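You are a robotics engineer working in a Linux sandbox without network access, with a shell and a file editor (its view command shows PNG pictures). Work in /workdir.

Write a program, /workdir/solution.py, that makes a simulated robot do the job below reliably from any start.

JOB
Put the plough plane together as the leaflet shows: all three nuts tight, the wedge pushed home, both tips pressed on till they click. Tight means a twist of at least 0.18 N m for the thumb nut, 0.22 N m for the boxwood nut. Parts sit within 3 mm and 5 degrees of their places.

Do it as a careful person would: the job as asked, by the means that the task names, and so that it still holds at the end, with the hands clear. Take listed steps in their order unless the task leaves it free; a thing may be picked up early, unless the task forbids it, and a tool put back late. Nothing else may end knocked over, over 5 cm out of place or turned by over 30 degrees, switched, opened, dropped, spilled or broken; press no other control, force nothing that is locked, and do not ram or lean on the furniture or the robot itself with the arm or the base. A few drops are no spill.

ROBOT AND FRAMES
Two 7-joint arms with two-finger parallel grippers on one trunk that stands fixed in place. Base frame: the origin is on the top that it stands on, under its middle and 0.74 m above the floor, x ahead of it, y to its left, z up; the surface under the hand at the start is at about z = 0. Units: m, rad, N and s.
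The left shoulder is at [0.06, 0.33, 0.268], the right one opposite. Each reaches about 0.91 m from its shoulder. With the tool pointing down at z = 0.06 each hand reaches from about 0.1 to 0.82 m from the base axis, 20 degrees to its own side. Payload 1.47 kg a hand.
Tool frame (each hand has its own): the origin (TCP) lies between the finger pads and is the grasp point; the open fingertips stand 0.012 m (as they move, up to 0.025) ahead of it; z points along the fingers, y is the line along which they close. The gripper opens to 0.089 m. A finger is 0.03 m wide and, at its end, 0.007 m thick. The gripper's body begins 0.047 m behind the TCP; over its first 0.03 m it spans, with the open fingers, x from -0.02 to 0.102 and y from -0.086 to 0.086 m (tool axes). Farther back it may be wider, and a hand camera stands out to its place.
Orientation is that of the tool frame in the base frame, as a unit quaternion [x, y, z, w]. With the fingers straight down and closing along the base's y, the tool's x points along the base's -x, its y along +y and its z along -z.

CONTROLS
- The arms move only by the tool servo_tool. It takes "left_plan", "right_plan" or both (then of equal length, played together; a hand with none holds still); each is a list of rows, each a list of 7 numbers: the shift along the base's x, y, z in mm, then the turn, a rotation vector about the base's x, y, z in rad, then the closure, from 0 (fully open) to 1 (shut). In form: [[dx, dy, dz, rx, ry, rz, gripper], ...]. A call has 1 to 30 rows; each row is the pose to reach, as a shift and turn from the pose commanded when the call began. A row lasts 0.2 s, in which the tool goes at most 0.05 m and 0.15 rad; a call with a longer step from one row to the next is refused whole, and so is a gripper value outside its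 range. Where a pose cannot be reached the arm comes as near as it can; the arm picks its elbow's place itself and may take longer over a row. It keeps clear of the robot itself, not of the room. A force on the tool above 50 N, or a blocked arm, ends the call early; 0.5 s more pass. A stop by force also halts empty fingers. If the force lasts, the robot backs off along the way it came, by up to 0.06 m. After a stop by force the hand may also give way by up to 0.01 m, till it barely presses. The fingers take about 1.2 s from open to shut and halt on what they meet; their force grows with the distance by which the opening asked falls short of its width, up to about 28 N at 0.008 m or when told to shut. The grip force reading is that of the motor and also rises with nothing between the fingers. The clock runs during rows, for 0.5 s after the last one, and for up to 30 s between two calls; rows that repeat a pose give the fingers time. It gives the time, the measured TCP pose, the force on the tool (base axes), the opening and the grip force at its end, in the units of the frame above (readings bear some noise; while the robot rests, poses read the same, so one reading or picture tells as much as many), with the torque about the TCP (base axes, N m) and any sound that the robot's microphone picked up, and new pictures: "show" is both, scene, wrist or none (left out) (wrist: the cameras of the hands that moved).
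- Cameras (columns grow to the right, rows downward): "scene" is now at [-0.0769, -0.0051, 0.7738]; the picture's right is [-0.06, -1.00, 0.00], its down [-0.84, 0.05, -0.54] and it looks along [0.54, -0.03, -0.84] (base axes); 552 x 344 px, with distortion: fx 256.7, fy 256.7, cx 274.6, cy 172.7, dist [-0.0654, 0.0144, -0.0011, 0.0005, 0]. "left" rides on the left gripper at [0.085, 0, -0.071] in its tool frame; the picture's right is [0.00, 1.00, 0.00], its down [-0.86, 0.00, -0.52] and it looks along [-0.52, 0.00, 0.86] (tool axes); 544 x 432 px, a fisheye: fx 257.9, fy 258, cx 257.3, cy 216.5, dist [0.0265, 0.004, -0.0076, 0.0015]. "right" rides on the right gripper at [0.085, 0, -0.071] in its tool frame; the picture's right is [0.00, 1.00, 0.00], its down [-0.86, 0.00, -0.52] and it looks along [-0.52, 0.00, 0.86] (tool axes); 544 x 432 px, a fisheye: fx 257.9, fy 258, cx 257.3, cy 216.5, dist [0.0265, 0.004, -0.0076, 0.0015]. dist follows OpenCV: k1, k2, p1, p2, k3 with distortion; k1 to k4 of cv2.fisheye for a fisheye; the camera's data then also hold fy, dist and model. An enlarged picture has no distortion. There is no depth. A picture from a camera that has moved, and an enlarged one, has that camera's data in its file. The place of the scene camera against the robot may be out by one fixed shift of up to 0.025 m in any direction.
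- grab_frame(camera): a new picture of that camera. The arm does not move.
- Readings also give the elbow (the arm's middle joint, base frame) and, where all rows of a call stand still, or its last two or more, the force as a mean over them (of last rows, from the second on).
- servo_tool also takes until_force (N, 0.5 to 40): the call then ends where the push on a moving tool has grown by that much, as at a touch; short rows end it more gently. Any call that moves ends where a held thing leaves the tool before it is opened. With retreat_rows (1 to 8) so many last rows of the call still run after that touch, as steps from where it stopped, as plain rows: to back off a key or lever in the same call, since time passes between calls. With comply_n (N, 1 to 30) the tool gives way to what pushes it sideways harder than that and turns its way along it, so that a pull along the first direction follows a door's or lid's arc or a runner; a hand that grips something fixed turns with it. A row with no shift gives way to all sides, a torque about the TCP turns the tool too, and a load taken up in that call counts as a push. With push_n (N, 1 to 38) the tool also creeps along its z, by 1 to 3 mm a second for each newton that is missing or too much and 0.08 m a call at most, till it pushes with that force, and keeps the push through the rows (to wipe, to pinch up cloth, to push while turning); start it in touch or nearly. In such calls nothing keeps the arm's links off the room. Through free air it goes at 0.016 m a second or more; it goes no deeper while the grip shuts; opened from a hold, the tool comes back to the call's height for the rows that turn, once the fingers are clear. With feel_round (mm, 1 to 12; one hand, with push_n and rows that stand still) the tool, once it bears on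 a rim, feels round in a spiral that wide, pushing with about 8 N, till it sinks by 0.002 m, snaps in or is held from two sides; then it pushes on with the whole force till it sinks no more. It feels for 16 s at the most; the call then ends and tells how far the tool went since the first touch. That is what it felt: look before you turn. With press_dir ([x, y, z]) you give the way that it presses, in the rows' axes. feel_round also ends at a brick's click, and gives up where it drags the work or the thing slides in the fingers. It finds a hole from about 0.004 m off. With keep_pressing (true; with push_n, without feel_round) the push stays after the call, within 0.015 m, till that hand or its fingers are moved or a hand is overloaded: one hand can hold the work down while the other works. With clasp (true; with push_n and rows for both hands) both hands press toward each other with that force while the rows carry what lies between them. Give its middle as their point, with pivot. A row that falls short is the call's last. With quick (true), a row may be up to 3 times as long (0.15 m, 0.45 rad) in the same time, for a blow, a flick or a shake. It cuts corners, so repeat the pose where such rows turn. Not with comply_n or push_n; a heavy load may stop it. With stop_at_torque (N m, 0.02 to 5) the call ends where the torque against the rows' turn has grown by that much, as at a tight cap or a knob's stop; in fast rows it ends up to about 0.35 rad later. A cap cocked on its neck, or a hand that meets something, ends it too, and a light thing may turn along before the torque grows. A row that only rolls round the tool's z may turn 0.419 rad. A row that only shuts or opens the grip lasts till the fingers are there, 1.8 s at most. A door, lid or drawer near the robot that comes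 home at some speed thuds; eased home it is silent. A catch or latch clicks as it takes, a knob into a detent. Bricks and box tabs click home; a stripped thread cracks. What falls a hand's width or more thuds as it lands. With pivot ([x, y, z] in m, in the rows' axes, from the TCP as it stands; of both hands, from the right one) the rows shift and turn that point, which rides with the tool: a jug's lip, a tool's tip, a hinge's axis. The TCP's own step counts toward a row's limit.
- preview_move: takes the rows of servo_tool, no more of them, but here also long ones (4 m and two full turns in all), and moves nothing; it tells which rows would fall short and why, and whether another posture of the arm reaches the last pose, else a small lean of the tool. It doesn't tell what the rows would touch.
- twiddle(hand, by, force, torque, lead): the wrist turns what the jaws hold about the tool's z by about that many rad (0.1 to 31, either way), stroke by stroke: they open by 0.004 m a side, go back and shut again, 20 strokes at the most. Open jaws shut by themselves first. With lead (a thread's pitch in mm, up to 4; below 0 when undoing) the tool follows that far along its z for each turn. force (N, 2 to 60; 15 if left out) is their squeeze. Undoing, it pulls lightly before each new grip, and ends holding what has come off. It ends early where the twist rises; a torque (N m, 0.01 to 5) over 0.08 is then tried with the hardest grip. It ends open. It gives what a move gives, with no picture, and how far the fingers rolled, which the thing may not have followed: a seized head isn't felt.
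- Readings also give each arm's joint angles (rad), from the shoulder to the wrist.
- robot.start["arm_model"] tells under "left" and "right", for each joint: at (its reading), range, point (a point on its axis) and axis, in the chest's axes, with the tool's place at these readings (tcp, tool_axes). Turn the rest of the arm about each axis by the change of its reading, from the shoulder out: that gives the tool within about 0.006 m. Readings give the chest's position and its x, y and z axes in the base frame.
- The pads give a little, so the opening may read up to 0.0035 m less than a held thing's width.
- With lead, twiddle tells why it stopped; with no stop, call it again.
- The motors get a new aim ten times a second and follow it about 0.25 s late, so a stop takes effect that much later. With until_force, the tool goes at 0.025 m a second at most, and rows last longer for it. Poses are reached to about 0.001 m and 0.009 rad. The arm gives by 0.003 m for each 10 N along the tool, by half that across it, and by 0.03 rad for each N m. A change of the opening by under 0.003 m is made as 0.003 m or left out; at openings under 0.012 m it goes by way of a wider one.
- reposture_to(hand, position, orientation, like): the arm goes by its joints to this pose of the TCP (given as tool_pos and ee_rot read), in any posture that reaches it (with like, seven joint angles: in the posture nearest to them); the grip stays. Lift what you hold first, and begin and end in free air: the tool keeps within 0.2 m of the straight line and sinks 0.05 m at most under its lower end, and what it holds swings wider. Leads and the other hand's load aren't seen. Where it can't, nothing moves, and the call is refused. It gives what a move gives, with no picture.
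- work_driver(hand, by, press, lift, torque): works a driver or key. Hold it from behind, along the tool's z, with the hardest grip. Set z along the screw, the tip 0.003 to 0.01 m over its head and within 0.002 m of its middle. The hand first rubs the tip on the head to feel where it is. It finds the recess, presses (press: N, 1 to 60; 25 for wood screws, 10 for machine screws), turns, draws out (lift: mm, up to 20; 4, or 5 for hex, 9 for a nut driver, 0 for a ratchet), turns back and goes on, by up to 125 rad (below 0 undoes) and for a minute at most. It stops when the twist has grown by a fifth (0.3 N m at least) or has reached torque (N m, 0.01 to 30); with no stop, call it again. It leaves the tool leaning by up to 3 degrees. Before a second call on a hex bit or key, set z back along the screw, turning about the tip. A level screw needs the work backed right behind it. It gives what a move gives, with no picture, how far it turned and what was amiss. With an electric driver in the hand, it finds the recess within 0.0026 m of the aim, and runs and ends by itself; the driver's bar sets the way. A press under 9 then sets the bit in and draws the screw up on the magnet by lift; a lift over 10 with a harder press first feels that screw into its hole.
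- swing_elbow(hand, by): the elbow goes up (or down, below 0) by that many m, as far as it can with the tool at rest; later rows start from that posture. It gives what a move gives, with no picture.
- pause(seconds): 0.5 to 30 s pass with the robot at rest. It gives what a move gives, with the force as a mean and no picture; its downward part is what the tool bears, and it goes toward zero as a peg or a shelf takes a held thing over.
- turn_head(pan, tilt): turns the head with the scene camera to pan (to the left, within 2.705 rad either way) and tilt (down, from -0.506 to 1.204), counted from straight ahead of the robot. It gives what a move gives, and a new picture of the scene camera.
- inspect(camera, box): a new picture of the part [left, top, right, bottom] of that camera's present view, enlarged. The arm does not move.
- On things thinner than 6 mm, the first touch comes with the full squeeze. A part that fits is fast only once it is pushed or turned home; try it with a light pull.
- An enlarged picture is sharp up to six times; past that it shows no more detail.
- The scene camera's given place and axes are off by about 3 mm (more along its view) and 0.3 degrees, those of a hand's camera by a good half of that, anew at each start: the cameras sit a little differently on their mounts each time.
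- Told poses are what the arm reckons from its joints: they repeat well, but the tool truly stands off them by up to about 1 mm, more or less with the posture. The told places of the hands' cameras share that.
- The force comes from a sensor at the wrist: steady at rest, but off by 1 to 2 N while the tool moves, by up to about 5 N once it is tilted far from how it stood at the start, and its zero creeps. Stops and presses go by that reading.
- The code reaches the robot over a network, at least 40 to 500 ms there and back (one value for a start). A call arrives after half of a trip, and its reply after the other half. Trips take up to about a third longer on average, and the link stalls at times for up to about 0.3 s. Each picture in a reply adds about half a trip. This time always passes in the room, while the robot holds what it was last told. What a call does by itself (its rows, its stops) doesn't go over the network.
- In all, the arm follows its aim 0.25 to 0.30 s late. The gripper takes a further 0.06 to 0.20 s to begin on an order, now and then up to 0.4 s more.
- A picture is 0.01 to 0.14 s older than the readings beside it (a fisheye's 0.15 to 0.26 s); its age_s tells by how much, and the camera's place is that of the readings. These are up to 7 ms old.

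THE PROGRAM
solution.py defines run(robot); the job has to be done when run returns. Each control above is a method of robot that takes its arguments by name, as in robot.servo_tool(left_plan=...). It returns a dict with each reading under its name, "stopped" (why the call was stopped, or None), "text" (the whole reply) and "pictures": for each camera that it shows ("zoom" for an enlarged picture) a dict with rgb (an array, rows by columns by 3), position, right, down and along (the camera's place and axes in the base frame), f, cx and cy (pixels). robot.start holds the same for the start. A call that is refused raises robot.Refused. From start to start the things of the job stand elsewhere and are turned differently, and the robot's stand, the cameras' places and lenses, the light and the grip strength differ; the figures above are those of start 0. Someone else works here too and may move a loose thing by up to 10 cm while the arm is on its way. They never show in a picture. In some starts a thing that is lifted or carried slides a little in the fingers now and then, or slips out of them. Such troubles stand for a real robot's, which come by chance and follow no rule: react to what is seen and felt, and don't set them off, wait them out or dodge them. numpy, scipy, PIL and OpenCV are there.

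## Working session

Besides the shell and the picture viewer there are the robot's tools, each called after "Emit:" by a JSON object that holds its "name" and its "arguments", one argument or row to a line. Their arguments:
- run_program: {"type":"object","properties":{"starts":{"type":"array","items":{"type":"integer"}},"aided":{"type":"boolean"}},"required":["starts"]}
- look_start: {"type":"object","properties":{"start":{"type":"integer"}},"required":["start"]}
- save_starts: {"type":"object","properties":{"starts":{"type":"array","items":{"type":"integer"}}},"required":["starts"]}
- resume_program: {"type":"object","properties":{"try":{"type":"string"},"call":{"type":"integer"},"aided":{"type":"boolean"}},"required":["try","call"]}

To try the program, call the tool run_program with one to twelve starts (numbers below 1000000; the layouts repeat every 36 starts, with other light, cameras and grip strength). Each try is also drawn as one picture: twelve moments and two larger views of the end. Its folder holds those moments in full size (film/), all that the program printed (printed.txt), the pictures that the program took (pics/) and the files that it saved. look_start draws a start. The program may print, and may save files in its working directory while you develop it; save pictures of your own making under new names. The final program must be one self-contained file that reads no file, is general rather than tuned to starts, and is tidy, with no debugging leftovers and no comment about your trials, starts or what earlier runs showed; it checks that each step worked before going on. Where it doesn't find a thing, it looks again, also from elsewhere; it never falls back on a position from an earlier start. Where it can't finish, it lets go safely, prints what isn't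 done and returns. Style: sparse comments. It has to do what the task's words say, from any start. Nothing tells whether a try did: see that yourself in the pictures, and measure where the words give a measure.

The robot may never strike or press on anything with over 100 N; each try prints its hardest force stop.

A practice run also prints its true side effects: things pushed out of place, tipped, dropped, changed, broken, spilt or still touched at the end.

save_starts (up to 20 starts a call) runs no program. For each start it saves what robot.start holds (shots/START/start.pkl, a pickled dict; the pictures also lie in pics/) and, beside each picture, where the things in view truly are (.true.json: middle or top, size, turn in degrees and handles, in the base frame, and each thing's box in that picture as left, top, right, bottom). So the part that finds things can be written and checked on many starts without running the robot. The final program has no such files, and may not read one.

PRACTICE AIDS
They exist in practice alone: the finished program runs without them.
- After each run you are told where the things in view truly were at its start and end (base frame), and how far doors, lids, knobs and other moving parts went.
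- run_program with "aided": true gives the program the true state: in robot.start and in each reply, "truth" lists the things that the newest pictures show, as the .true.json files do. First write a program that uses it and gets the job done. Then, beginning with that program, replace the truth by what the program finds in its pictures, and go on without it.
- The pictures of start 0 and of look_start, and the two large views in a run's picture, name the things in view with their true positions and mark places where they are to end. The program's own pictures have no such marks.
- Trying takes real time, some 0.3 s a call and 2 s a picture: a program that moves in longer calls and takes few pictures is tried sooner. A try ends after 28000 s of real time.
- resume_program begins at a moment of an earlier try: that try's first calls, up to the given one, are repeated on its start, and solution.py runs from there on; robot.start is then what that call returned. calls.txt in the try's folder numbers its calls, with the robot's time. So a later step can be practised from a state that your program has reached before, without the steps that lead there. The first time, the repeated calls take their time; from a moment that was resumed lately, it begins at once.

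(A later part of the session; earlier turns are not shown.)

```bash
cd /workdir; cat > tab.py <<'E'
import json,glob,sys,pickle
def things(s):
    out={}
    for c in ('scene','left','right'):
        for t in json.load(open(f'shots/{s}/pics/000_{c}.true.json'))['things']:
            out[(t['name'],tuple(t['centre']))]=t
    return sorted(out.values(),key=lambda t:t['name'])
if __name__=='__main__':
  for s in range(40):
    try: T=things(s)
    except Exception as e: continue
    print('---',s,len(T))
    print('; '.join(f"{t['name']} {t['centre']} y{t['yaw']:.0f}"+(f" t{t['tilt']}" if t['tilt'] else '')+(f" {t['size']}" if t['name'] in ('depth stop','wedge','plough stock','arm tip') else '') for t in T))
E
python3 tab.py
```

```text
--- 0 13
arm tip [0.605, 0.191, 0.009] y164 [0.015, 0.015, 0.017]; boxwood nut [0.631, -0.142, 0.008] y112; boxwood nut [0.67, 0.168, 0.008] y92; brass washer [0.695, -0.035, 0.019] y0; brass washer [0.75, -0.035, 0.019] y0; depth stop [0.709, 0.167, 0.009] y-152 [0.044, 0.048, 0.018]; leaflet [0.596, 0.364, 0.133] y3; plough fence [0.5, 0.056, 0.061] y0; plough stock [0.263, -0.154, 0.02] y114 [0.2, 0.068, 0.04]; spacer collar [0.521, -0.037, 0.006] y-166; spacer collar [0.48, -0.15, 0.006] y-21; thumb nut [0.793, -0.181, 0.008] y29; wedge [0.143, 0.099, 0.006] y92 [0.094, 0.021, 0.011]
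--- 1 14
arm tip [0.729, -0.181, 0.009] y-129 [0.015, 0.015, 0.017]; arm tip [0.505, 0.158, 0.009] y123 [0.015, 0.015, 0.017]; boxwood nut [0.82, 0.17, 0.008] y123; boxwood nut [0.642, 0.037, 0.008] y174; brass washer [0.695, -0.035, 0.019] y0; brass washer [0.75, -0.035, 0.019] y0; depth stop [0.679, -0.074, 0.015] y-129 t16 [0.044, 0.048, 0.018]; leaflet [0.422, 0.35, 0.133] y0; plough fence [0.5, 0.056, 0.061] y0; plough stock [0.301, 0.102, 0.02] y106 [0.2, 0.068, 0.04]; spacer collar [0.554, -0.058, 0.006] y138; spacer collar [0.291, -0.198, 0.006] y-130; thumb nut [0.569, 0.161, 0.008] y-22; wedge [0.384, -0.094, 0.006] y62 [0.094, 0.021, 0.011]
--- 2 14
arm tip [0.266, -0.077, 0.009] y-89 [0.015, 0.015, 0.017]; arm tip [0.441, 0.019, 0.009] y44 [0.015, 0.015, 0.017]; boxwood nut [0.121, 0.113, 0.008] y94; boxwood nut [0.112, 0.205, 0.008] y-116; brass washer [0.205, 0.035, 0.019] y-180; brass washer [0.15, 0.035, 0.019] y180; depth stop [0.129, -0.128, 0.015] y158 t29 [0.044, 0.048, 0.018]; leaflet [0.383, -0.343, 0.133] y176; plough fence [0.4, -0.056, 0.061] y180; plough stock [0.781, -0.008, 0.02] y-13 [0.2, 0.068, 0.04]; spacer collar [0.498, -0.166, 0.006] y-98; spacer collar [0.301, -0.135, 0.006] y-168; thumb nut [0.14, -0.16, 0.008] y67; wedge [0.681, -0.192, 0.006] y99 [0.094, 0.021, 0.011]
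--- 3 14
arm tip [0.398, -0.214, 0.009] y-27 [0.015, 0.015, 0.017]; arm tip [0.412, 0.041, 0.009] y-157 [0.015, 0.015, 0.017]; boxwood nut [0.273, -0.106, 0.008] y38; boxwood nut [0.246, 0.223, 0.008] y-9; brass washer [0.255, 0.035, 0.019] y-180; brass washer [0.2, 0.035, 0.019] y180; depth stop [0.129, -0.066, 0.009] y-15 [0.044, 0.048, 0.018]; leaflet [0.398, -0.367, 0.133] y-178; plough fence [0.45, -0.056, 0.061] y180; plough stock [0.58, 0.176, 0.02] y151 [0.2, 0.068, 0.04]; spacer collar [0.628, 0.022, 0.006] y-104; spacer collar [0.779, -0.185, 0.006] y-48; thumb nut [0.272, -0.203, 0.008] y148; wedge [0.798, 0.046, 0.006] y160 [0.094, 0.021, 0.011]
--- 4 14
arm tip [0.589, -0.246, 0.009] y74 [0.015, 0.015, 0.017]; arm tip [0.361, 0.012, 0.009] y177 [0.015, 0.015, 0.017]; boxwood nut [0.76, 0.153, 0.008] y-166; boxwood nut [0.692, 0.038, 0.008] y-53; brass washer [0.695, -0.035, 0.019] y0; brass washer [0.75, -0.035, 0.019] y0; depth stop [0.607, -0.07, 0.009] y-4 [0.044, 0.048, 0.018]; leaflet [0.54, 0.358, 0.133] y1; plough fence [0.5, 0.056, 0.061] y0; plough stock [0.43, -0.171, 0.02] y-112 [0.2, 0.068, 0.04]; spacer collar [0.289, 0.025, 0.006] y-89; spacer collar [0.25, -0.117, 0.006] y54; thumb nut [0.551, 0.185, 0.008] y-29; wedge [0.429, 0.161, 0.006] y26 [0.094, 0.021, 0.011]
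--- 5 14
arm tip [0.283, 0.099, 0.009] y7 [0.015, 0.015, 0.017]; arm tip [0.553, -0.13, 0.009] y-59 [0.015, 0.015, 0.017]; boxwood nut [0.385, -0.198, 0.008] y64; boxwood nut [0.421, 0.102, 0.008] y120; brass washer [0.305, 0.035, 0.019] y-180; brass washer [0.25, 0.035, 0.019] y180; depth stop [0.324, -0.09, 0.009] y53 [0.044, 0.048, 0.018]; leaflet [0.424, -0.366, 0.133] y-177; plough fence [0.5, -0.056, 0.061] y180; plough stock [0.772, 0.188, 0.02] y23 [0.2, 0.068, 0.04]; spacer collar [0.725, -0.201, 0.006] y-35; spacer collar [0.577, 0.164, 0.006] y-139; thumb nut [0.211, -0.082, 0.008] y-69; wedge [0.742, -0.068, 0.006] y-72 [0.094, 0.021, 0.011]
--- 6 14
arm tip [0.222, -0.204, 0.009] y63 [0.015, 0.015, 0.017]; arm tip [0.389, 0.088, 0.009] y83 [0.015, 0.015, 0.017]; boxwood nut [0.315, -0.066, 0.008] y177; boxwood nut [0.132, 0.072, 0.008] y-83; brass washer [0.305, 0.035, 0.019] y-180; brass washer [0.25, 0.035, 0.019] y-180; depth stop [0.342, -0.151, 0.009] y-138 [0.044, 0.048, 0.018]; leaflet [0.554, -0.352, 0.133] y-174; plough fence [0.5, -0.056, 0.061] y-180; plough stock [0.854, 0.125, 0.02] y80 [0.2, 0.068, 0.04]; spacer collar [0.404, 0.025, 0.006] y-73; spacer collar [0.718, -0.091, 0.006] y130; thumb nut [0.178, -0.093, 0.008] y17; wedge [0.652, 0.028, 0.006] y-123 [0.094, 0.021, 0.011]
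--- 7 14
arm tip [0.265, -0.08, 0.009] y67 [0.015, 0.015, 0.017]; arm tip [0.361, -0.206, 0.009] y99 [0.015, 0.015, 0.017]; boxwood nut [0.324, 0.06, 0.008] y-72; boxwood nut [0.229, -0.154, 0.008] y166; brass washer [0.255, 0.035, 0.019] y-180; brass washer [0.2, 0.035, 0.019] y180; depth stop [0.2, -0.095, 0.009] y-113 [0.044, 0.048, 0.018]; leaflet [0.39, -0.372, 0.133] y178; plough fence [0.45, -0.056, 0.061] y180; plough stock [0.738, 0.075, 0.02] y178 [0.2, 0.068, 0.04]; spacer collar [0.613, -0.043, 0.006] y104; spacer collar [0.575, -0.158, 0.006] y78; thumb nut [0.177, -0.234, 0.008] y-84; wedge [0.491, 0.099, 0.006] y-74 [0.094, 0.021, 0.011]
--- 8 14
arm tip [0.399, 0.196, 0.009] y165 [0.015, 0.015, 0.017]; arm tip [0.652, -0.137, 0.009] y-143 [0.015, 0.015, 0.017]; boxwood nut [0.482, 0.189, 0.008] y90; boxwood nut [0.745, 0.272, 0.008] y95; brass washer [0.695, -0.035, 0.019] y0; brass washer [0.75, -0.035, 0.019] y0; depth stop [0.698, 0.282, 0.014] y-161 t23 [0.044, 0.048, 0.018]; leaflet [0.415, 0.362, 0.133] y-3; plough fence [0.5, 0.056, 0.061] y0; plough stock [0.206, 0.157, 0.02] y151 [0.2, 0.068, 0.04]; spacer collar [0.266, 0.007, 0.006] y-114; spacer collar [0.237, -0.06, 0.006] y10; thumb nut [0.695, 0.116, 0.008] y117; wedge [0.507, -0.044, 0.006] y-8 [0.094, 0.021, 0.011]
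--- 9 14
arm tip [0.307, -0.022, 0.009] y-152 [0.015, 0.015, 0.017]; arm tip [0.363, 0.109, 0.009] y91 [0.015, 0.015, 0.017]; boxwood nut [0.429, 0.154, 0.008] y94; boxwood nut [0.313, -0.207, 0.008] y-147; brass washer [0.305, 0.035, 0.019] y-180; brass washer [0.25, 0.035, 0.019] y-180; depth stop [0.393, 0.121, 0.014] y8 t23 [0.044, 0.048, 0.018]; leaflet [0.55, -0.376, 0.133] y-179; plough fence [0.5, -0.056, 0.061] y-180; plough stock [0.559, 0.156, 0.02] y-102 [0.2, 0.068, 0.04]; spacer collar [0.665, 0.03, 0.006] y26; spacer collar [0.694, 0.149, 0.006] y65; thumb nut [0.048, -0.061, 0.008] y4; wedge [0.798, -0.149, 0.006] y-158 [0.094, 0.021, 0.011]
--- 10 14
arm tip [0.083, -0.149, 0.009] y-133 [0.015, 0.015, 0.017]; arm tip [0.411, -0.21, 0.009] y157 [0.015, 0.015, 0.017]; boxwood nut [0.304, 0.167, 0.008] y-83; boxwood nut [0.094, -0.001, 0.008] y104; brass washer [0.305, 0.035, 0.019] y-180; brass washer [0.25, 0.035, 0.019] y-180; depth stop [0.34, 0.041, 0.017] y-131 t19 [0.044, 0.048, 0.018]; leaflet [0.447, -0.351, 0.133] y178; plough fence [0.5, -0.056, 0.061] y-180; plough stock [0.732, 0.12, 0.02] y-17 [0.2, 0.068, 0.04]; spacer collar [0.379, 0.02, 0.006] y-171; spacer collar [0.53, 0.082, 0.006] y-135; thumb nut [0.229, -0.15, 0.008] y89; wedge [0.597, -0.137, 0.006] y-2 [0.094, 0.021, 0.011]
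--- 11 14
arm tip [0.387, 0.061, 0.009] y16 [0.015, 0.015, 0.017]; arm tip [0.199, 0.13, 0.009] y144 [0.015, 0.015, 0.017]; boxwood nut [0.439, 0.116, 0.008] y65; boxwood nut [0.327, -0.151, 0.008] y73; brass washer [0.305, 0.035, 0.019] y-180; brass washer [0.25, 0.035, 0.019] y-180; depth stop [0.205, 0.105, 0.009] y-119 [0.044, 0.048, 0.018]; leaflet [0.424, -0.359, 0.133] y-176; plough fence [0.5, -0.056, 0.061] y-180; plough stock [0.732, 0.013, 0.02] y-83 [0.2, 0.068, 0.04]; spacer collar [0.539, -0.197, 0.006] y-169; spacer collar [0.634, -0.133, 0.006] y112; thumb nut [0.138, -0.067, 0.008] y-99; wedge [0.876, -0.156, 0.006] y-121 [0.094, 0.021, 0.011]
--- 12 14
arm tip [0.375, -0.193, 0.009] y167 [0.015, 0.015, 0.017]; arm tip [0.244, -0.185, 0.009] y-160 [0.015, 0.015, 0.017]; boxwood nut [0.417, 0.074, 0.008] y172; boxwood nut [0.325, -0.066, 0.008] y-115; brass washer [0.305, 0.035, 0.019] y-180; brass washer [0.25, 0.035, 0.019] y-180; depth stop [0.237, 0.111, 0.009] y-54 [0.044, 0.048, 0.018]; leaflet [0.533, -0.35, 0.133] y-179; plough fence [0.5, -0.056, 0.061] y-180; plough stock [0.627, 0.185, 0.02] y-32 [0.2, 0.068, 0.04]; spacer collar [0.668, -0.169, 0.006] y-100; spacer collar [0.688, 0.008, 0.006] y-27; thumb nut [0.213, -0.075, 0.008] y-149; wedge [0.497, -0.151, 0.006] y141 [0.094, 0.021, 0.011]
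--- 13 14
arm tip [0.395, -0.075, 0.009] y163 [0.015, 0.015, 0.017]; arm tip [0.524, -0.215, 0.009] y43 [0.015, 0.015, 0.017]; boxwood nut [0.53, 0.136, 0.008] y-159; boxwood nut [0.341, -0.034, 0.008] y179; brass washer [0.355, 0.035, 0.019] y-180; brass washer [0.3, 0.035, 0.019] y180; depth stop [0.504, 0.068, 0.009] y10 [0.044, 0.048, 0.018]; leaflet [0.465, -0.356, 0.133] y-179; plough fence [0.55, -0.056, 0.061] y180; plough stock [0.729, 0.215, 0.02] y37 [0.2, 0.068, 0.04]; spacer collar [0.663, -0.214, 0.006] y109; spacer collar [0.571, 0.042, 0.006] y125; thumb nut [0.348, -0.212, 0.008] y159; wedge [0.787, -0.035, 0.006] y-179 [0.094, 0.021, 0.011]
--- 14 14
arm tip [0.48, -0.212, 0.009] y-172 [0.015, 0.015, 0.017]; arm tip [0.624, -0.19, 0.009] y151 [0.015, 0.015, 0.017]; boxwood nut [0.273, -0.058, 0.008] y158; boxwood nut [0.197, -0.15, 0.008] y76; brass washer [0.255, 0.035, 0.019] y-180; brass washer [0.2, 0.035, 0.019] y-180; depth stop [0.345, -0.15, 0.009] y20 [0.044, 0.048, 0.018]; leaflet [0.37, -0.375, 0.133] y180; plough fence [0.45, -0.056, 0.061] y-180; plough stock [0.722, 0.008, 0.02] y11 [0.2, 0.068, 0.04]; spacer collar [0.591, 0.205, 0.006] y-40; spacer collar [0.559, 0.041, 0.006] y4; thumb nut [0.471, 0.127, 0.008] y-98; wedge [0.457, -0.148, 0.006] y-150 [0.094, 0.021, 0.011]
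--- 15 14
arm tip [0.377, 0.117, 0.009] y107 [0.015, 0.015, 0.017]; arm tip [0.292, -0.068, 0.009] y124 [0.015, 0.015, 0.017]; boxwood nut [0.7, -0.073, 0.008] y-143; boxwood nut [0.182, -0.218, 0.008] y-87; brass washer [0.355, 0.035, 0.019] y-180; brass washer [0.3, 0.035, 0.019] y-180; depth stop [0.278, -0.095, 0.009] y76 [0.044, 0.048, 0.018]; leaflet [0.562, -0.373, 0.133] y-178; plough fence [0.55, -0.056, 0.061] y-180; plough stock [0.739, 0.111, 0.02] y138 [0.2, 0.068, 0.04]; spacer collar [0.715, -0.183, 0.006] y-35; spacer collar [0.836, -0.146, 0.006] y134; thumb nut [0.367, -0.114, 0.008] y145; wedge [0.501, -0.206, 0.006] y-66 [0.094, 0.021, 0.011]
--- 16 14
arm tip [0.381, 0.198, 0.009] y-60 [0.015, 0.015, 0.017]; arm tip [0.531, -0.219, 0.009] y57 [0.015, 0.015, 0.017]; boxwood nut [0.434, -0.184, 0.008] y-7; boxwood nut [0.549, 0.068, 0.008] y-67; brass washer [0.305, 0.035, 0.019] y-180; brass washer [0.25, 0.035, 0.019] y180; depth stop [0.399, 0.127, 0.009] y-86 [0.044, 0.048, 0.018]; leaflet [0.511, -0.368, 0.133] y177; plough fence [0.5, -0.056, 0.061] y180; plough stock [0.854, 0.028, 0.02] y-113 [0.2, 0.068, 0.04]; spacer collar [0.647, -0.074, 0.006] y-50; spacer collar [0.6, -0.17, 0.006] y37; thumb nut [0.333, -0.075, 0.008] y153; wedge [0.674, -0.192, 0.006] y-67 [0.094, 0.021, 0.011]
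--- 17 14
arm tip [0.738, -0.093, 0.009] y162 [0.015, 0.015, 0.017]; arm tip [0.57, -0.081, 0.009] y-43 [0.015, 0.015, 0.017]; boxwood nut [0.413, -0.091, 0.008] y-174; boxwood nut [0.507, -0.056, 0.008] y152; brass washer [0.695, -0.035, 0.019] y0; brass washer [0.75, -0.035, 0.019] y0; depth stop [0.797, -0.013, 0.026] y-105 [0.044, 0.048, 0.018]; leaflet [0.499, 0.35, 0.133] y0; plough fence [0.5, 0.056, 0.061] y0; plough stock [0.228, 0.185, 0.02] y-95 [0.2, 0.068, 0.04]; spacer collar [0.098, 0.008, 0.006] y-149; spacer collar [0.32, 0.018, 0.006] y-74; thumb nut [0.732, 0.157, 0.008] y-23; wedge [0.491, 0.168, 0.006] y19 [0.094, 0.021, 0.011]
--- 18 14
arm tip [0.606, 0.021, 0.009] y-116 [0.015, 0.015, 0.017]; arm tip [0.385, 0.021, 0.009] y-143 [0.015, 0.015, 0.017]; boxwood nut [0.276, -0.121, 0.008] y91; boxwood nut [0.301, 0.125, 0.008] y42; brass washer [0.305, 0.035, 0.019] y-180; brass washer [0.25, 0.035, 0.019] y-180; depth stop [0.486, 0.108, 0.009] y110 [0.044, 0.048, 0.018]; leaflet [0.451, -0.363, 0.133] y-176; plough fence [0.5, -0.056, 0.061] y-180; plough stock [0.841, 0.084, 0.02] y24 [0.2, 0.068, 0.04]; spacer collar [0.699, -0.172, 0.006] y-19; spacer collar [0.577, 0.193, 0.006] y15; thumb nut [0.372, -0.128, 0.008] y83; wedge [0.777, -0.062, 0.006] y-14 [0.094, 0.021, 0.011]
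--- 19 14
arm tip [0.272, -0.093, 0.009] y-116 [0.015, 0.015, 0.017]; arm tip [0.457, -0.145, 0.009] y-22 [0.015, 0.015, 0.017]; boxwood nut [0.363, -0.195, 0.008] y126; boxwood nut [0.377, 0.048, 0.008] y18; brass washer [0.305, 0.035, 0.019] y-180; brass washer [0.25, 0.035, 0.019] y180; depth stop [0.149, 0.118, 0.009] y153 [0.044, 0.048, 0.018]; leaflet [0.459, -0.373, 0.133] y180; plough fence [0.5, -0.056, 0.061] y180; plough stock [0.724, 0.016, 0.02] y119 [0.2, 0.068, 0.04]; spacer collar [0.596, -0.186, 0.006] y-88; spacer collar [0.448, 0.1, 0.006] y91; thumb nut [0.263, -0.162, 0.008] y12; wedge [0.701, -0.189, 0.006] y-59 [0.094, 0.021, 0.011]
--- 20 14
arm tip [0.265, -0.232, 0.009] y-41 [0.015, 0.015, 0.017]; arm tip [0.174, -0.088, 0.009] y-166 [0.015, 0.015, 0.017]; boxwood nut [0.44, 0.096, 0.008] y121; boxwood nut [0.59, -0.145, 0.008] y-98; brass washer [0.305, 0.035, 0.019] y-180; brass washer [0.25, 0.035, 0.019] y180; depth stop [0.242, 0.129, 0.009] y-57 [0.044, 0.048, 0.018]; leaflet [0.51, -0.365, 0.133] y-180; plough fence [0.5, -0.056, 0.061] y180; plough stock [0.582, 0.108, 0.02] y-73 [0.2, 0.068, 0.04]; spacer collar [0.717, 0.028, 0.006] y40; spacer collar [0.808, -0.047, 0.006] y175; thumb nut [0.252, -0.052, 0.008] y-177; wedge [0.489, -0.171, 0.006] y-59 [0.094, 0.021, 0.011]
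--- 21 14
arm tip [0.246, -0.02, 0.009] y107 [0.015, 0.015, 0.017]; arm tip [0.155, -0.291, 0.009] y37 [0.015, 0.015, 0.017]; boxwood nut [0.223, -0.108, 0.008] y171; boxwood nut [0.051, 0.112, 0.008] y-35; brass washer [0.205, 0.035, 0.019] y-180; brass washer [0.15, 0.035, 0.019] y-180; depth stop [0.328, 0.026, 0.009] y-37 [0.044, 0.048, 0.018]; leaflet [0.468, -0.372, 0.133] y-178; plough fence [0.4, -0.056, 0.061] y-180; plough stock [0.743, -0.115, 0.02] y104 [0.2, 0.068, 0.04]; spacer collar [0.556, 0.02, 0.006] y-92; spacer collar [0.564, 0.243, 0.006] y158; thumb nut [0.21, -0.196, 0.008] y-38; wedge [0.302, -0.204, 0.006] y-131 [0.094, 0.021, 0.011]
--- 22 14
arm tip [0.08, -0.128, 0.009] y82 [0.015, 0.015, 0.017]; arm tip [0.559, -0.151, 0.009] y-146 [0.015, 0.015, 0.017]; boxwood nut [0.218, -0.155, 0.008] y-17; boxwood nut [0.468, -0.141, 0.008] y12; brass washer [0.305, 0.035, 0.019] y-180; brass washer [0.25, 0.035, 0.019] y-180; depth stop [0.376, -0.145, 0.009] y150 [0.044, 0.048, 0.018]; leaflet [0.528, -0.343, 0.133] y-172; plough fence [0.5, -0.056, 0.061] y-180; plough stock [0.715, 0.113, 0.02] y85 [0.2, 0.068, 0.04]; spacer collar [0.833, -0.048, 0.006] y105; spacer collar [0.516, 0.097, 0.006] y4; thumb nut [0.337, 0.159, 0.008] y168; wedge [0.606, 0.114, 0.006] y79 [0.094, 0.021, 0.011]
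--- 23 14
arm tip [0.376, -0.143, 0.009] y-73 [0.015, 0.015, 0.017]; arm tip [0.161, -0.04, 0.009] y-35 [0.015, 0.015, 0.017]; boxwood nut [0.389, 0.162, 0.008] y70; boxwood nut [0.175, -0.127, 0.008] y45; brass washer [0.305, 0.035, 0.019] y-180; brass washer [0.25, 0.035, 0.019] y-180; depth stop [0.316, -0.106, 0.009] y-113 [0.044, 0.048, 0.018]; leaflet [0.519, -0.371, 0.133] y-177; plough fence [0.5, -0.056, 0.061] y-180; plough stock [0.806, 0.01, 0.02] y100 [0.2, 0.068, 0.04]; spacer collar [0.453, -0.201, 0.006] y-62; spacer collar [0.587, 0.104, 0.006] y-21; thumb nut [0.243, -0.131, 0.008] y-69; wedge [0.433, 0.056, 0.006] y-111 [0.094, 0.021, 0.011]
--- 24 14
arm tip [0.216, 0.211, 0.009] y-58 [0.015, 0.015, 0.017]; arm tip [0.289, 0.195, 0.009] y-164 [0.015, 0.015, 0.017]; boxwood nut [0.034, 0.108, 0.008] y-121; boxwood nut [0.312, 0.048, 0.008] y71; brass washer [0.191, 0.099, 0.019] y-135; brass washer [0.152, 0.06, 0.019] y-135; depth stop [0.258, 0.247, 0.009] y-64 [0.044, 0.048, 0.018]; leaflet [0.591, -0.052, 0.133] y-135; plough fence [0.393, 0.173, 0.061] y-135; plough stock [0.471, 0.409, 0.02] y54 [0.2, 0.068, 0.04]; spacer collar [0.531, 0.162, 0.006] y-35; spacer collar [0.526, 0.079, 0.006] y-61; thumb nut [0.28, -0.079, 0.008] y164; wedge [0.578, 0.314, 0.006] y178 [0.094, 0.021, 0.011]
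--- 25 14
arm tip [0.32, -0.189, 0.009] y120 [0.015, 0.015, 0.017]; arm tip [0.532, 0.024, 0.009] y37 [0.015, 0.015, 0.017]; boxwood nut [0.461, -0.204, 0.008] y-169; boxwood nut [0.214, -0.246, 0.008] y70; brass washer [0.305, 0.035, 0.019] y-180; brass washer [0.25, 0.035, 0.019] y-180; depth stop [0.367, 0.023, 0.009] y107 [0.044, 0.048, 0.018]; leaflet [0.535, -0.371, 0.133] y-179; plough fence [0.5, -0.056, 0.061] y-180; plough stock [0.861, 0.005, 0.02] y-28 [0.2, 0.068, 0.04]; spacer collar [0.532, 0.082, 0.006] y-81; spacer collar [0.712, -0.096, 0.006] y65; thumb nut [0.183, -0.049, 0.008] y112; wedge [0.652, -0.154, 0.006] y-79 [0.094, 0.021, 0.011]
--- 26 14
arm tip [0.753, 0.066, 0.009] y-168 [0.015, 0.015, 0.017]; arm tip [0.547, 0.155, 0.009] y114 [0.015, 0.015, 0.017]; boxwood nut [0.452, 0.165, 0.008] y47; boxwood nut [0.658, 0.052, 0.008] y-165; brass washer [0.595, -0.035, 0.019] y0; brass washer [0.65, -0.035, 0.019] y0; depth stop [0.508, -0.123, 0.009] y150 [0.044, 0.048, 0.018]; leaflet [0.397, 0.364, 0.133] y4; plough fence [0.4, 0.056, 0.061] y0; plough stock [0.312, -0.112, 0.02] y178 [0.2, 0.068, 0.04]; spacer collar [0.19, -0.218, 0.006] y-34; spacer collar [0.254, 0.112, 0.006] y146; thumb nut [0.581, 0.034, 0.008] y-135; wedge [0.146, 0.051, 0.006] y88 [0.094, 0.021, 0.011]
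--- 27 14
arm tip [0.451, -0.166, 0.009] y-113 [0.015, 0.015, 0.017]; arm tip [0.379, 0.02, 0.009] y176 [0.015, 0.015, 0.017]; boxwood nut [0.174, 0.122, 0.008] y-89; boxwood nut [0.22, -0.027, 0.008] y-153; brass washer [0.305, 0.035, 0.019] y-180; brass washer [0.25, 0.035, 0.019] y180; depth stop [0.272, -0.179, 0.009] y-115 [0.044, 0.048, 0.018]; leaflet [0.495, -0.342, 0.133] y-177; plough fence [0.5, -0.056, 0.061] y180; plough stock [0.75, 0.138, 0.02] y6 [0.2, 0.068, 0.04]; spacer collar [0.614, 0.039, 0.006] y-108; spacer collar [0.776, -0.052, 0.006] y60; thumb nut [0.366, -0.166, 0.008] y-81; wedge [0.559, -0.163, 0.006] y-12 [0.094, 0.021, 0.011]
--- 28 14
arm tip [0.439, -0.137, 0.009] y116 [0.015, 0.015, 0.017]; arm tip [0.301, 0.104, 0.009] y177 [0.015, 0.015, 0.017]; boxwood nut [0.15, -0.088, 0.008] y-86; boxwood nut [0.24, -0.022, 0.008] y75; brass washer [0.305, 0.035, 0.019] y-180; brass washer [0.25, 0.035, 0.019] y-180; depth stop [0.329, -0.2, 0.009] y-145 [0.044, 0.048, 0.018]; leaflet [0.493, -0.357, 0.133] y178; plough fence [0.5, -0.056, 0.061] y-180; plough stock [0.689, 0.094, 0.02] y80 [0.2, 0.068, 0.04]; spacer collar [0.725, -0.13, 0.006] y-55; spacer collar [0.805, -0.215, 0.006] y145; thumb nut [0.399, 0.107, 0.008] y10; wedge [0.479, 0.103, 0.006] y-104 [0.094, 0.021, 0.011]
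--- 29 14
arm tip [0.432, 0.148, 0.009] y44 [0.015, 0.015, 0.017]; arm tip [0.404, -0.128, 0.009] y127 [0.015, 0.015, 0.017]; boxwood nut [0.186, -0.228, 0.008] y85; boxwood nut [0.271, -0.042, 0.008] y-18; brass washer [0.305, 0.035, 0.019] y-180; brass washer [0.25, 0.035, 0.019] y180; depth stop [0.436, 0.027, 0.021] y-7 [0.044, 0.048, 0.018]; leaflet [0.491, -0.375, 0.133] y179; plough fence [0.5, -0.056, 0.061] y180; plough stock [0.749, -0.078, 0.02] y32 [0.2, 0.068, 0.04]; spacer collar [0.352, -0.151, 0.006] y60; spacer collar [0.425, 0.033, 0.006] y128; thumb nut [0.354, 0.123, 0.008] y30; wedge [0.49, -0.198, 0.006] y-40 [0.094, 0.021, 0.011]
--- 30 14
arm tip [0.351, 0.142, 0.009] y134 [0.015, 0.015, 0.017]; arm tip [0.514, -0.102, 0.009] y-99 [0.015, 0.015, 0.017]; boxwood nut [0.393, -0.098, 0.008] y-135; boxwood nut [0.494, 0.214, 0.008] y-92; brass washer [0.695, -0.035, 0.019] y0; brass washer [0.75, -0.035, 0.019] y0; depth stop [0.597, 0.184, 0.009] y-141 [0.044, 0.048, 0.018]; leaflet [0.48, 0.374, 0.133] y-2; plough fence [0.5, 0.056, 0.061] y0; plough stock [0.295, -0.117, 0.02] y88 [0.2, 0.068, 0.04]; spacer collar [0.267, 0.098, 0.006] y-174; spacer collar [0.499, -0.049, 0.006] y-1; thumb nut [0.604, 0.233, 0.008] y-166; wedge [0.126, -0.039, 0.006] y-27 [0.094, 0.021, 0.011]
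--- 31 14
arm tip [0.491, 0.045, 0.009] y75 [0.015, 0.015, 0.017]; arm tip [0.364, -0.183, 0.009] y178 [0.015, 0.015, 0.017]; boxwood nut [0.477, -0.135, 0.008] y172; boxwood nut [0.382, 0.05, 0.008] y-48; brass washer [0.305, 0.035, 0.019] y-180; brass washer [0.25, 0.035, 0.019] y-180; depth stop [0.242, -0.23, 0.009] y-62 [0.044, 0.048, 0.018]; leaflet [0.566, -0.36, 0.133] y175; plough fence [0.5, -0.056, 0.061] y-180; plough stock [0.695, 0.188, 0.02] y33 [0.2, 0.068, 0.04]; spacer collar [0.838, 0.033, 0.006] y-89; spacer collar [0.597, -0.176, 0.006] y-128; thumb nut [0.32, -0.023, 0.008] y79; wedge [0.624, 0.032, 0.006] y-12 [0.094, 0.021, 0.011]
--- 32 14
arm tip [0.46, -0.12, 0.009] y66 [0.015, 0.015, 0.017]; arm tip [0.433, 0.02, 0.009] y75 [0.015, 0.015, 0.017]; boxwood nut [0.384, -0.14, 0.008] y-129; boxwood nut [0.23, -0.08, 0.008] y152; brass washer [0.305, 0.035, 0.019] y-180; brass washer [0.25, 0.035, 0.019] y-180; depth stop [0.34, -0.049, 0.009] y-51 [0.044, 0.048, 0.018]; leaflet [0.516, -0.346, 0.133] y-172; plough fence [0.5, -0.056, 0.061] y-180; plough stock [0.796, 0.015, 0.02] y-165 [0.2, 0.068, 0.04]; spacer collar [0.634, 0.027, 0.006] y-176; spacer collar [0.675, -0.123, 0.006] y-174; thumb nut [0.52, 0.028, 0.008] y115; wedge [0.565, -0.181, 0.006] y4 [0.094, 0.021, 0.011]
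--- 33 14
arm tip [0.569, -0.022, 0.009] y103 [0.015, 0.015, 0.017]; arm tip [0.515, -0.112, 0.009] y7 [0.015, 0.015, 0.017]; boxwood nut [0.346, 0.071, 0.008] y-146; boxwood nut [0.536, 0.16, 0.008] y62; brass washer [0.695, -0.035, 0.019] y0; brass washer [0.75, -0.035, 0.019] y0; depth stop [0.785, 0.079, 0.009] y14 [0.044, 0.048, 0.018]; leaflet [0.595, 0.354, 0.133] y-1; plough fence [0.5, 0.056, 0.061] y0; plough stock [0.248, -0.093, 0.02] y81 [0.2, 0.068, 0.04]; spacer collar [0.407, -0.052, 0.006] y-42; spacer collar [0.153, 0.172, 0.006] y-154; thumb nut [0.626, 0.165, 0.008] y105; wedge [0.316, 0.2, 0.006] y66 [0.094, 0.021, 0.011]
--- 34 14
arm tip [0.434, -0.143, 0.009] y122 [0.015, 0.015, 0.017]; arm tip [0.348, 0.038, 0.009] y6 [0.015, 0.015, 0.017]; boxwood nut [0.1, 0.125, 0.008] y-46; boxwood nut [0.214, -0.125, 0.008] y-153; brass washer [0.205, 0.035, 0.019] y-180; brass washer [0.15, 0.035, 0.019] y180; depth stop [0.363, -0.156, 0.009] y178 [0.044, 0.048, 0.018]; leaflet [0.477, -0.361, 0.133] y175; plough fence [0.4, -0.056, 0.061] y180; plough stock [0.695, -0.066, 0.02] y96 [0.2, 0.068, 0.04]; spacer collar [0.75, 0.084, 0.006] y33; spacer collar [0.644, 0.126, 0.006] y59; thumb nut [0.256, 0.042, 0.008] y60; wedge [0.505, 0.123, 0.006] y156 [0.094, 0.021, 0.011]
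--- 35 14
arm tip [0.439, -0.041, 0.009] y-127 [0.015, 0.015, 0.017]; arm tip [0.499, 0.17, 0.009] y-87 [0.015, 0.015, 0.017]; boxwood nut [0.777, 0.294, 0.008] y-150; boxwood nut [0.635, 0.179, 0.008] y-22; brass washer [0.695, -0.035, 0.019] y0; brass washer [0.75, -0.035, 0.019] y0; depth stop [0.554, 0.209, 0.019] y17 t28 [0.044, 0.048, 0.018]; leaflet [0.436, 0.376, 0.133] y2; plough fence [0.5, 0.056, 0.061] y0; plough stock [0.356, -0.141, 0.02] y3 [0.2, 0.068, 0.04]; spacer collar [0.57, -0.042, 0.006] y-159; spacer collar [0.471, 0.227, 0.006] y-106; thumb nut [0.567, 0.189, 0.008] y-71; wedge [0.19, 0.138, 0.006] y44 [0.094, 0.021, 0.011]
--- 36 13
arm tip [0.605, 0.191, 0.009] y164 [0.015, 0.015, 0.017]; boxwood nut [0.631, -0.141, 0.008] y112; boxwood nut [0.67, 0.168, 0.008] y92; brass washer [0.695, -0.035, 0.019] y0; brass washer [0.75, -0.035, 0.019] y0; depth stop [0.709, 0.168, 0.009] y-152 [0.044, 0.048, 0.018]; leaflet [0.596, 0.364, 0.133] y3; plough fence [0.5, 0.056, 0.061] y0; plough stock [0.263, -0.154, 0.02] y114 [0.2, 0.068, 0.04]; spacer collar [0.521, -0.037, 0.006] y-166; spacer collar [0.48, -0.15, 0.006] y-21; thumb nut [0.793, -0.181, 0.008] y29; wedge [0.143, 0.099, 0.006] y92 [0.094, 0.021, 0.011]
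--- 37 14
arm tip [0.729, -0.181, 0.009] y-129 [0.015, 0.015, 0.017]; arm tip [0.505, 0.158, 0.009] y123 [0.015, 0.015, 0.017]; boxwood nut [0.82, 0.17, 0.008] y123; boxwood nut [0.642, 0.037, 0.008] y174; brass washer [0.695, -0.035, 0.019] y0; brass washer [0.75, -0.035, 0.019] y0; depth stop [0.679, -0.074, 0.015] y-129 t16 [0.044, 0.048, 0.018]; leaflet [0.422, 0.35, 0.133] y0; plough fence [0.5, 0.056, 0.061] y0; plough stock [0.301, 0.102, 0.02] y106 [0.2, 0.068, 0.04]; spacer collar [0.554, -0.058, 0.006] y138; spacer collar [0.291, -0.198, 0.006] y-130; thumb nut [0.569, 0.161, 0.008] y-22; wedge [0.384, -0.094, 0.006] y62 [0.094, 0.021, 0.011]
--- 38 14
arm tip [0.266, -0.077, 0.009] y-89 [0.015, 0.015, 0.017]; arm tip [0.441, 0.02, 0.009] y44 [0.015, 0.015, 0.017]; boxwood nut [0.121, 0.113, 0.008] y94; boxwood nut [0.112, 0.205, 0.008] y-116; brass washer [0.205, 0.035, 0.019] y-180; brass washer [0.15, 0.035, 0.019] y-180; depth stop [0.129, -0.128, 0.015] y158 t29 [0.044, 0.048, 0.018]; leaflet [0.383, -0.343, 0.133] y176; plough fence [0.4, -0.056, 0.061] y-180; plough stock [0.781, -0.008, 0.02] y-13 [0.2, 0.068, 0.04]; spacer collar [0.498, -0.166, 0.006] y-98; spacer collar [0.301, -0.134, 0.006] y-168; thumb nut [0.14, -0.16, 0.008] y67; wedge [0.681, -0.192, 0.006] y99 [0.094, 0.021, 0.011]
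--- 39 14
arm tip [0.398, -0.214, 0.009] y-27 [0.015, 0.015, 0.017]; arm tip [0.412, 0.041, 0.009] y-157 [0.015, 0.015, 0.017]; boxwood nut [0.273, -0.106, 0.008] y38; boxwood nut [0.246, 0.223, 0.008] y-9; brass washer [0.255, 0.035, 0.019] y-180; brass washer [0.2, 0.035, 0.019] y-180; depth stop [0.129, -0.066, 0.009] y-15 [0.044, 0.048, 0.018]; leaflet [0.398, -0.366, 0.133] y-178; plough fence [0.45, -0.056, 0.061] y-180; plough stock [0.58, 0.176, 0.02] y151 [0.2, 0.068, 0.04]; spacer collar [0.628, 0.023, 0.006] y-104; spacer collar [0.779, -0.185, 0.006] y-48; thumb nut [0.272, -0.203, 0.008] y148; wedge [0.798, 0.046, 0.006] y160 [0.094, 0.021, 0.011]
```

```bash
cd /workdir; cat > solution.py <<'E'
import numpy as np
from PIL import Image
from scipy.spatial.transform import Rotation as R
def run(robot):
    def save(r,n,c='zoom'):
        Image.fromarray(r['pictures'][c]['rgb']).save(n+'.png')
        print(n,{k:v for k,v in r['pictures'][c].items() if k!='rgb'}, r['pictures'][c]['rgb'].shape)
    r=robot.inspect(camera='scene',box=[15,75,165,280]); save(r,'a')
    print(r['text'])
    # left camera to face leaflet
    look=np.array([0,0.75,-0.66]); look/=np.linalg.norm(look)
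    right=np.array([1.,0,0]); down=np.cross(look,right)
    C=np.array([right,down,look]).T
    Ct=np.array([[0,1,0],[-0.857,0,-0.516],[-0.516,0,0.857]]).T
    Rt=C@np.linalg.inv(Ct)
    cam=np.array([0.422,0.35,0.133])-look*0.33
    p=cam-Rt@np.array([0.085,0,-0.071])
    q=R.from_matrix(Rt).as_quat()
    r=robot.servo_tool(right_plan=[[0,-40*i,0,0,0,0,0] for i in range(1,6)])
    r=robot.reposture_to(hand='left',position=list(p),orientation=list(q))
    print(r['text'])
    r=robot.grab_frame(camera='left'); save(r,'b','left')
    r=robot.inspect(camera='left',box=[90,90,430,340]); save(r,'c')
    k=0
    for y in (100,200):
        for x in (100,180,260,340):
            r=robot.inspect(camera='left',box=[x-10,y,x+100,y+110]); save(r,'d%d'%k); k+=1
E
```

```text
(no output)
```

Emit:
{"name": "run_program", "arguments": {
  "starts": [1]
}}

```text
start 1: the program ran to its end; ended at 14 s after 13 calls; force stops 0; side effects: none; picture: runs/004_start1/film.png
truly, at the start (base frame, m): plough stock middle [0.301, 0.102, 0.02], turned 106.0 degrees; wedge middle [0.384, -0.094, 0.006], turned 62.0 degrees; depth stop middle [0.679, -0.074, 0.015], turned -129.0 degrees; spacer collar middle [0.554, -0.058, 0.006], turned 138.0 degrees; brass washer middle [0.695, -0.035, 0.019], turned 0.0 degrees; spacer collar middle [0.291, -0.198, 0.006], turned -130.0 degrees; brass washer middle [0.75, -0.035, 0.019], turned 0.0 degrees; thumb nut middle [0.569, 0.161, 0.008], turned -22.0 degrees; boxwood nut middle [0.82, 0.17, 0.008], turned 123.0 degrees; arm tip middle [0.729, -0.181, 0.009], turned -129.0 degrees; boxwood nut middle [0.642, 0.037, 0.008], turned 174.0 degrees; arm tip middle [0.505, 0.158, 0.009], turned 123.0 degrees; leaflet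 middle [0.422, 0.35, 0.133], turned 0.0 degrees; plough fence middle [0.5, 0.056, 0.061], turned 0.0 degrees
truly, at the end (base frame, m): plough stock middle [0.301, 0.102, 0.02], turned 106.0 degrees; wedge middle [0.384, -0.094, 0.006], turned 62.0 degrees; spacer collar middle [0.554, -0.058, 0.006], turned 138.0 degrees; brass washer middle [0.695, -0.035, 0.019], turned 0.0 degrees; spacer collar middle [0.291, -0.198, 0.006], turned -130.0 degrees; thumb nut middle [0.569, 0.161, 0.008], turned -22.0 degrees; boxwood nut middle [0.82, 0.17, 0.008], turned 123.0 degrees; arm tip middle [0.729, -0.181, 0.009], turned -129.0 degrees; boxwood nut middle [0.642, 0.037, 0.008], turned 174.0 degrees; arm tip middle [0.505, 0.158, 0.009], turned 123.0 degrees; leaflet middle [0.422, 0.35, 0.133], turned 0.0 degrees; plough fence middle [0.5, 0.056, 0.061], turned 0.0 degrees
  0.004 , -0.0076,  0.0015]), 'model': 'fisheye', 'age_s': 0.195} (432, 544, 3)
c {'position': array([0.4221, 0.102 , 0.3504]), 'right': array([ 1.e+00, -7.e-04, -4.e-04]), 'down': array([-7.000e-04, -6.603e-01, -7.510e-01]), 'along': array([ 3.000e-04,  7.510e-01, -6.603e-01]), 'f': 324.2, 'cx': 265.9, 'cy': 274.7, 'age_s': 0.198} (544, 544, 3)
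d0 {'position': array([0.4221, 0.102 , 0.3504]), 'right': array([ 1.e+00, -7.e-04, -4.e-04]), 'down': array([-7.000e-04, -6.603e-01, -7.510e-01]), 'along': array([ 3.000e-04,  7.510e-01, -6.603e-01]), 'f': 933.3, 'cx': 754.5, 'cy': 546.3, 'age_s': 0.202} (544, 544, 3)
d1 {'position': array([0.4221, 0.102 , 0.3504]), 'right': array([ 1.e+00, -7.e-04, -4.e-04]), 'down': array([-7.000e-04, -6.603e-01, -7.510e-01]), 'along': array([ 3.000e-04,  7.510e-01, -6.603e-01]), 'f': 1142.6, 'cx': 432.8, 'cy': 572.4, 'age_s': 0.178} (544, 544, 3)
d2 {'position': array([0.4221, 0.102 , 0.3504]), 'right': array([ 1.e+00, -7.e-04, -4.e-04]), 'down': array([-7.000e-04, -6.603e-01, -7.510e-01]), 'along': array([ 3.000e-04,  7.510e-01, -6.603e-01]), 'f': 1124.0, 'cx': 36.3, 'cy': 572.0, 'age_s': 0.195} (544, 544, 3)
d3 {'position': array([0.4221, 0.102 , 0.3504]), 'right': array([ 1.e+00, -7.e-04, -4.e-04]), 'down': array([-7.000e-04, -6.603e-01, -7.510e-01]), 'along': array([ 3.000e-04,  7.510e-01, -6.603e-01]), 'f': 871.6, 'cx': -252.2, 'cy': 536.9, 'age_s': 0.201} (544, 544, 3)
d4 {'position': array([0.4221, 0.102 , 0.3504]), 'right': array([ 1.e+00, -7.e-04, -4.e-04]), 'down': array([-7.000e-04, -6.603e-01, -7.510e-01]), 'along': array([ 3.000e-04,  7.510e-01, -6.603e-01]), 'f': 971.9, 'cx': 763.2, 'cy': 94.5, 'age_s': 0.181} (544, 544, 3)
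d5 {'position': array([0.4221, 0.102 , 0.3504]), 'right': array([ 1.e+00, -7.e-04, -4.e-04]), 'down': array([-7.000e-04, -6.603e-01, -7.510e-01]), 'along': array([ 2.000e-04,  7.510e-01, -6.603e-01]), 'f': 1185.4, 'cx': 434.5, 'cy': 78.5, 'age_s': 0.178} (544, 544, 3)
d6 {'position': array([0.4221, 0.102 , 0.3504]), 'right': array([ 1.e+00, -7.e-04, -4.e-04]), 'down': array([-7.000e-04, -6.603e-01, -7.510e-01]), 'along': array([ 3.000e-04,  7.510e-01, -6.603e-01]), 'f': 1164.2, 'cx': 34.2, 'cy': 79.1, 'age_s': 0.204} (544, 544, 3)
d7 {'position': array([0.4221, 0.102 , 0.3504]), 'right': array([ 1.e+00, -7.e-04, -4.e-04]), 'down': array([-7.000e-04, -6.603e-01, -7.510e-01]), 'along': array([ 3.000e-04,  7.510e-01, -6.603e-01]), 'f': 911.8, 'cx': -263.9, 'cy': 99.8, 'age_s': 0.194} (544, 544, 3)
```

```bash
cd /workdir; ls runs/004_start1 runs/004_start1/*; cat runs/004_start1/calls.txt
```

```text
runs/004_start1/a.png
runs/004_start1/b.png
runs/004_start1/c.png
runs/004_start1/calls.txt
runs/004_start1/d0.png
runs/004_start1/d1.png
runs/004_start1/d2.png
runs/004_start1/d3.png
runs/004_start1/d4.png
runs/004_start1/d5.png
runs/004_start1/d6.png
runs/004_start1/d7.png
runs/004_start1/film.png
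runs/004_start1/printed.txt
runs/004_start1/solution.py

runs/004_start1:
a.png
b.png
c.png
calls.txt
d0.png
d1.png
d2.png
d3.png
d4.png
d5.png
d6.png
d7.png
film
film.png
pics
printed.txt
solution.py

runs/004_start1/film:
00_0s.png
01_0s.png
02_0s.png
03_9s.png
04_9s.png
05_9s.png
06_9s.png
07_9s.png
08_9s.png
09_14s.png
10_14s.png
11_14s.png

runs/004_start1/pics:
000_left.json
000_left.png
000_right.json
000_right.png
000_scene.json
000_scene.png
001_zoom.json
001_zoom.png
005_left.json
005_left.png
006_zoom.json
006_zoom.png
007_zoom.json
007_zoom.png
008_zoom.json
008_zoom.png
009_zoom.json
009_zoom.png
010_zoom.json
010_zoom.png
011_zoom.json
011_zoom.png
012_zoom.json
012_zoom.png
013_zoom.json
013_zoom.png
014_zoom.json
014_zoom.png
1 0.1 s inspect
2 2.3 s servo_tool
3 8.9 s reposture_to
4 9.1 s grab_frame
5 9.5 s inspect
6 10.0 s inspect
7 10.5 s inspect
8 11.1 s inspect
9 11.6 s inspect
10 12.1 s inspect
11 12.6 s inspect
12 13.1 s inspect
13 13.6 s inspect
```

View /workdir/runs/004_start1/c.png

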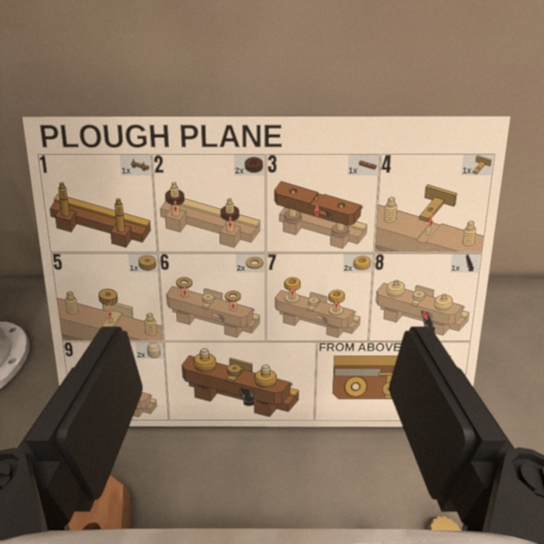

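```bash
cd /workdir; cat > solution.py <<'E'
import numpy as np, cv2
from PIL import Image
from scipy.spatial.transform import Rotation as R
def run(robot):
    def save(r,n,c='zoom'):
        Image.fromarray(r['pictures'][c]['rgb']).save(n+'.png')
    look=np.array([0,0.75,-0.66]); look/=np.linalg.norm(look)
    cam=np.array([0.422,0.35,0.133])-look*0.33
    look=np.array([0,0.5,-0.86]); look/=np.linalg.norm(look)
    right=np.array([1.,0,0]); down=np.cross(look,right)
    C=np.array([right,down,look]).T
    Ct=np.array([[0,1,0],[-0.857,0,-0.516],[-0.516,0,0.857]]).T
    Rt=C@np.linalg.inv(Ct)
    p=cam-Rt@np.array([0.085,0,-0.071])
    q=R.from_matrix(Rt).as_quat()
    r=robot.servo_tool(right_plan=[[0,-40*i,0,0,0,0,0] for i in range(1,6)])
    r=robot.reposture_to(hand='left',position=list(p),orientation=list(q))
    r=robot.grab_frame(camera='left'); save(r,'b','left')
    P=r['pictures']['left']
    # panel centres from the earlier picture
    f=324.2;cx=265.9;cy=274.7
    l0=np.array([0,0.751,-0.6603]); d0=np.cross(l0,right)
    k=0
    for (u,v) in [(97,203),(210,203),(320,203),(435,203),(107,297),(213,297),(320,297),(428,297),(115,380),(240,380),(355,380),(430,380)]:
        d=right*(u-cx)/f+d0*(v-cy)/f+l0
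        c=np.array([d@P['right'],d@P['down'],d@P['along']])
        uv=cv2.fisheye.distortPoints(np.array([[c[:2]/c[2]]]),np.array([[P['f'],0,P['cx']],[0,P['fy'],P['cy']],[0,0,1]]),np.array(P['dist']))[0,0]
        h=50 if k!=9 else 60
        r=robot.inspect(camera='left',box=[int(uv[0]-h),max(0,int(uv[1]-h)),int(uv[0]+h),int(uv[1]+h)]); save(r,'d%02d'%k); k+=1
E
```

```text
(no output)
```

Emit:
{"name": "run_program", "arguments": {
  "starts": [1]
}}

```text
start 1: the program ran to its end; ended at 15 s after 15 calls; force stops 0; side effects: none; picture: runs/005_start1/film.png
truly, at the start (base frame, m): plough stock middle [0.301, 0.102, 0.02], turned 106.0 degrees; wedge middle [0.384, -0.094, 0.006], turned 62.0 degrees; depth stop middle [0.679, -0.074, 0.015], turned -129.0 degrees; spacer collar middle [0.554, -0.058, 0.006], turned 138.0 degrees; brass washer middle [0.695, -0.035, 0.019], turned 0.0 degrees; spacer collar middle [0.291, -0.198, 0.006], turned -130.0 degrees; brass washer middle [0.75, -0.035, 0.019], turned 0.0 degrees; thumb nut middle [0.569, 0.161, 0.008], turned -22.0 degrees; boxwood nut middle [0.82, 0.17, 0.008], turned 123.0 degrees; arm tip middle [0.729, -0.181, 0.009], turned -129.0 degrees; boxwood nut middle [0.642, 0.037, 0.008], turned 174.0 degrees; arm tip middle [0.505, 0.158, 0.009], turned 123.0 degrees; leaflet middle [0.422, 0.35, 0.133], turned 0.0 degrees; plough fence middle [0.5, 0.056, 0.061], turned 0.0 degrees
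truly, at the end (base frame, m): plough stock middle [0.301, 0.102, 0.02], turned 106.0 degrees; wedge middle [0.384, -0.094, 0.006], turned 62.0 degrees; spacer collar middle [0.554, -0.058, 0.006], turned 138.0 degrees; brass washer middle [0.695, -0.035, 0.019], turned 0.0 degrees; spacer collar middle [0.291, -0.198, 0.006], turned -130.0 degrees; thumb nut middle [0.569, 0.161, 0.008], turned -22.0 degrees; boxwood nut middle [0.82, 0.17, 0.008], turned 123.0 degrees; arm tip middle [0.729, -0.181, 0.009], turned -129.0 degrees; boxwood nut middle [0.642, 0.037, 0.008], turned 174.0 degrees; arm tip middle [0.505, 0.158, 0.009], turned 123.0 degrees; plough fence middle [0.5, 0.056, 0.061], turned 0.0 degrees; leaflet middle [0.422, 0.35, 0.133], turned 0.0 degrees
```

```bash
cd /workdir; cat > mont.py <<'E'
import sys
from PIL import Image
def mont(files,out,cols=3,size=None):
    ims=[Image.open(f).convert('RGB') if isinstance(f,str) else Image.fromarray(f) for f in files]
    if size: ims=[i.resize((size,int(size*i.height/i.width)),Image.LANCZOS) for i in ims]
    w=max(i.width for i in ims);h=max(i.height for i in ims)
    rows=(len(ims)+cols-1)//cols
    M=Image.new('RGB',(w*cols,h*rows))
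    for k,i in enumerate(ims): M.paste(i,((k%cols)*w,(k//cols)*h))
    M.save(out)
if __name__=='__main__':
    mont(sys.argv[4:],sys.argv[1],int(sys.argv[2]),int(sys.argv[3]) or None)
E
python3 mont.py /tmp/m1.png 3 0 runs/005_start1/d0[0-5].png;python3 mont.py /tmp/m2.png 3 0 runs/005_start1/d0[6-9].png runs/005_start1/d1*.png
```

```text
(no output)
```

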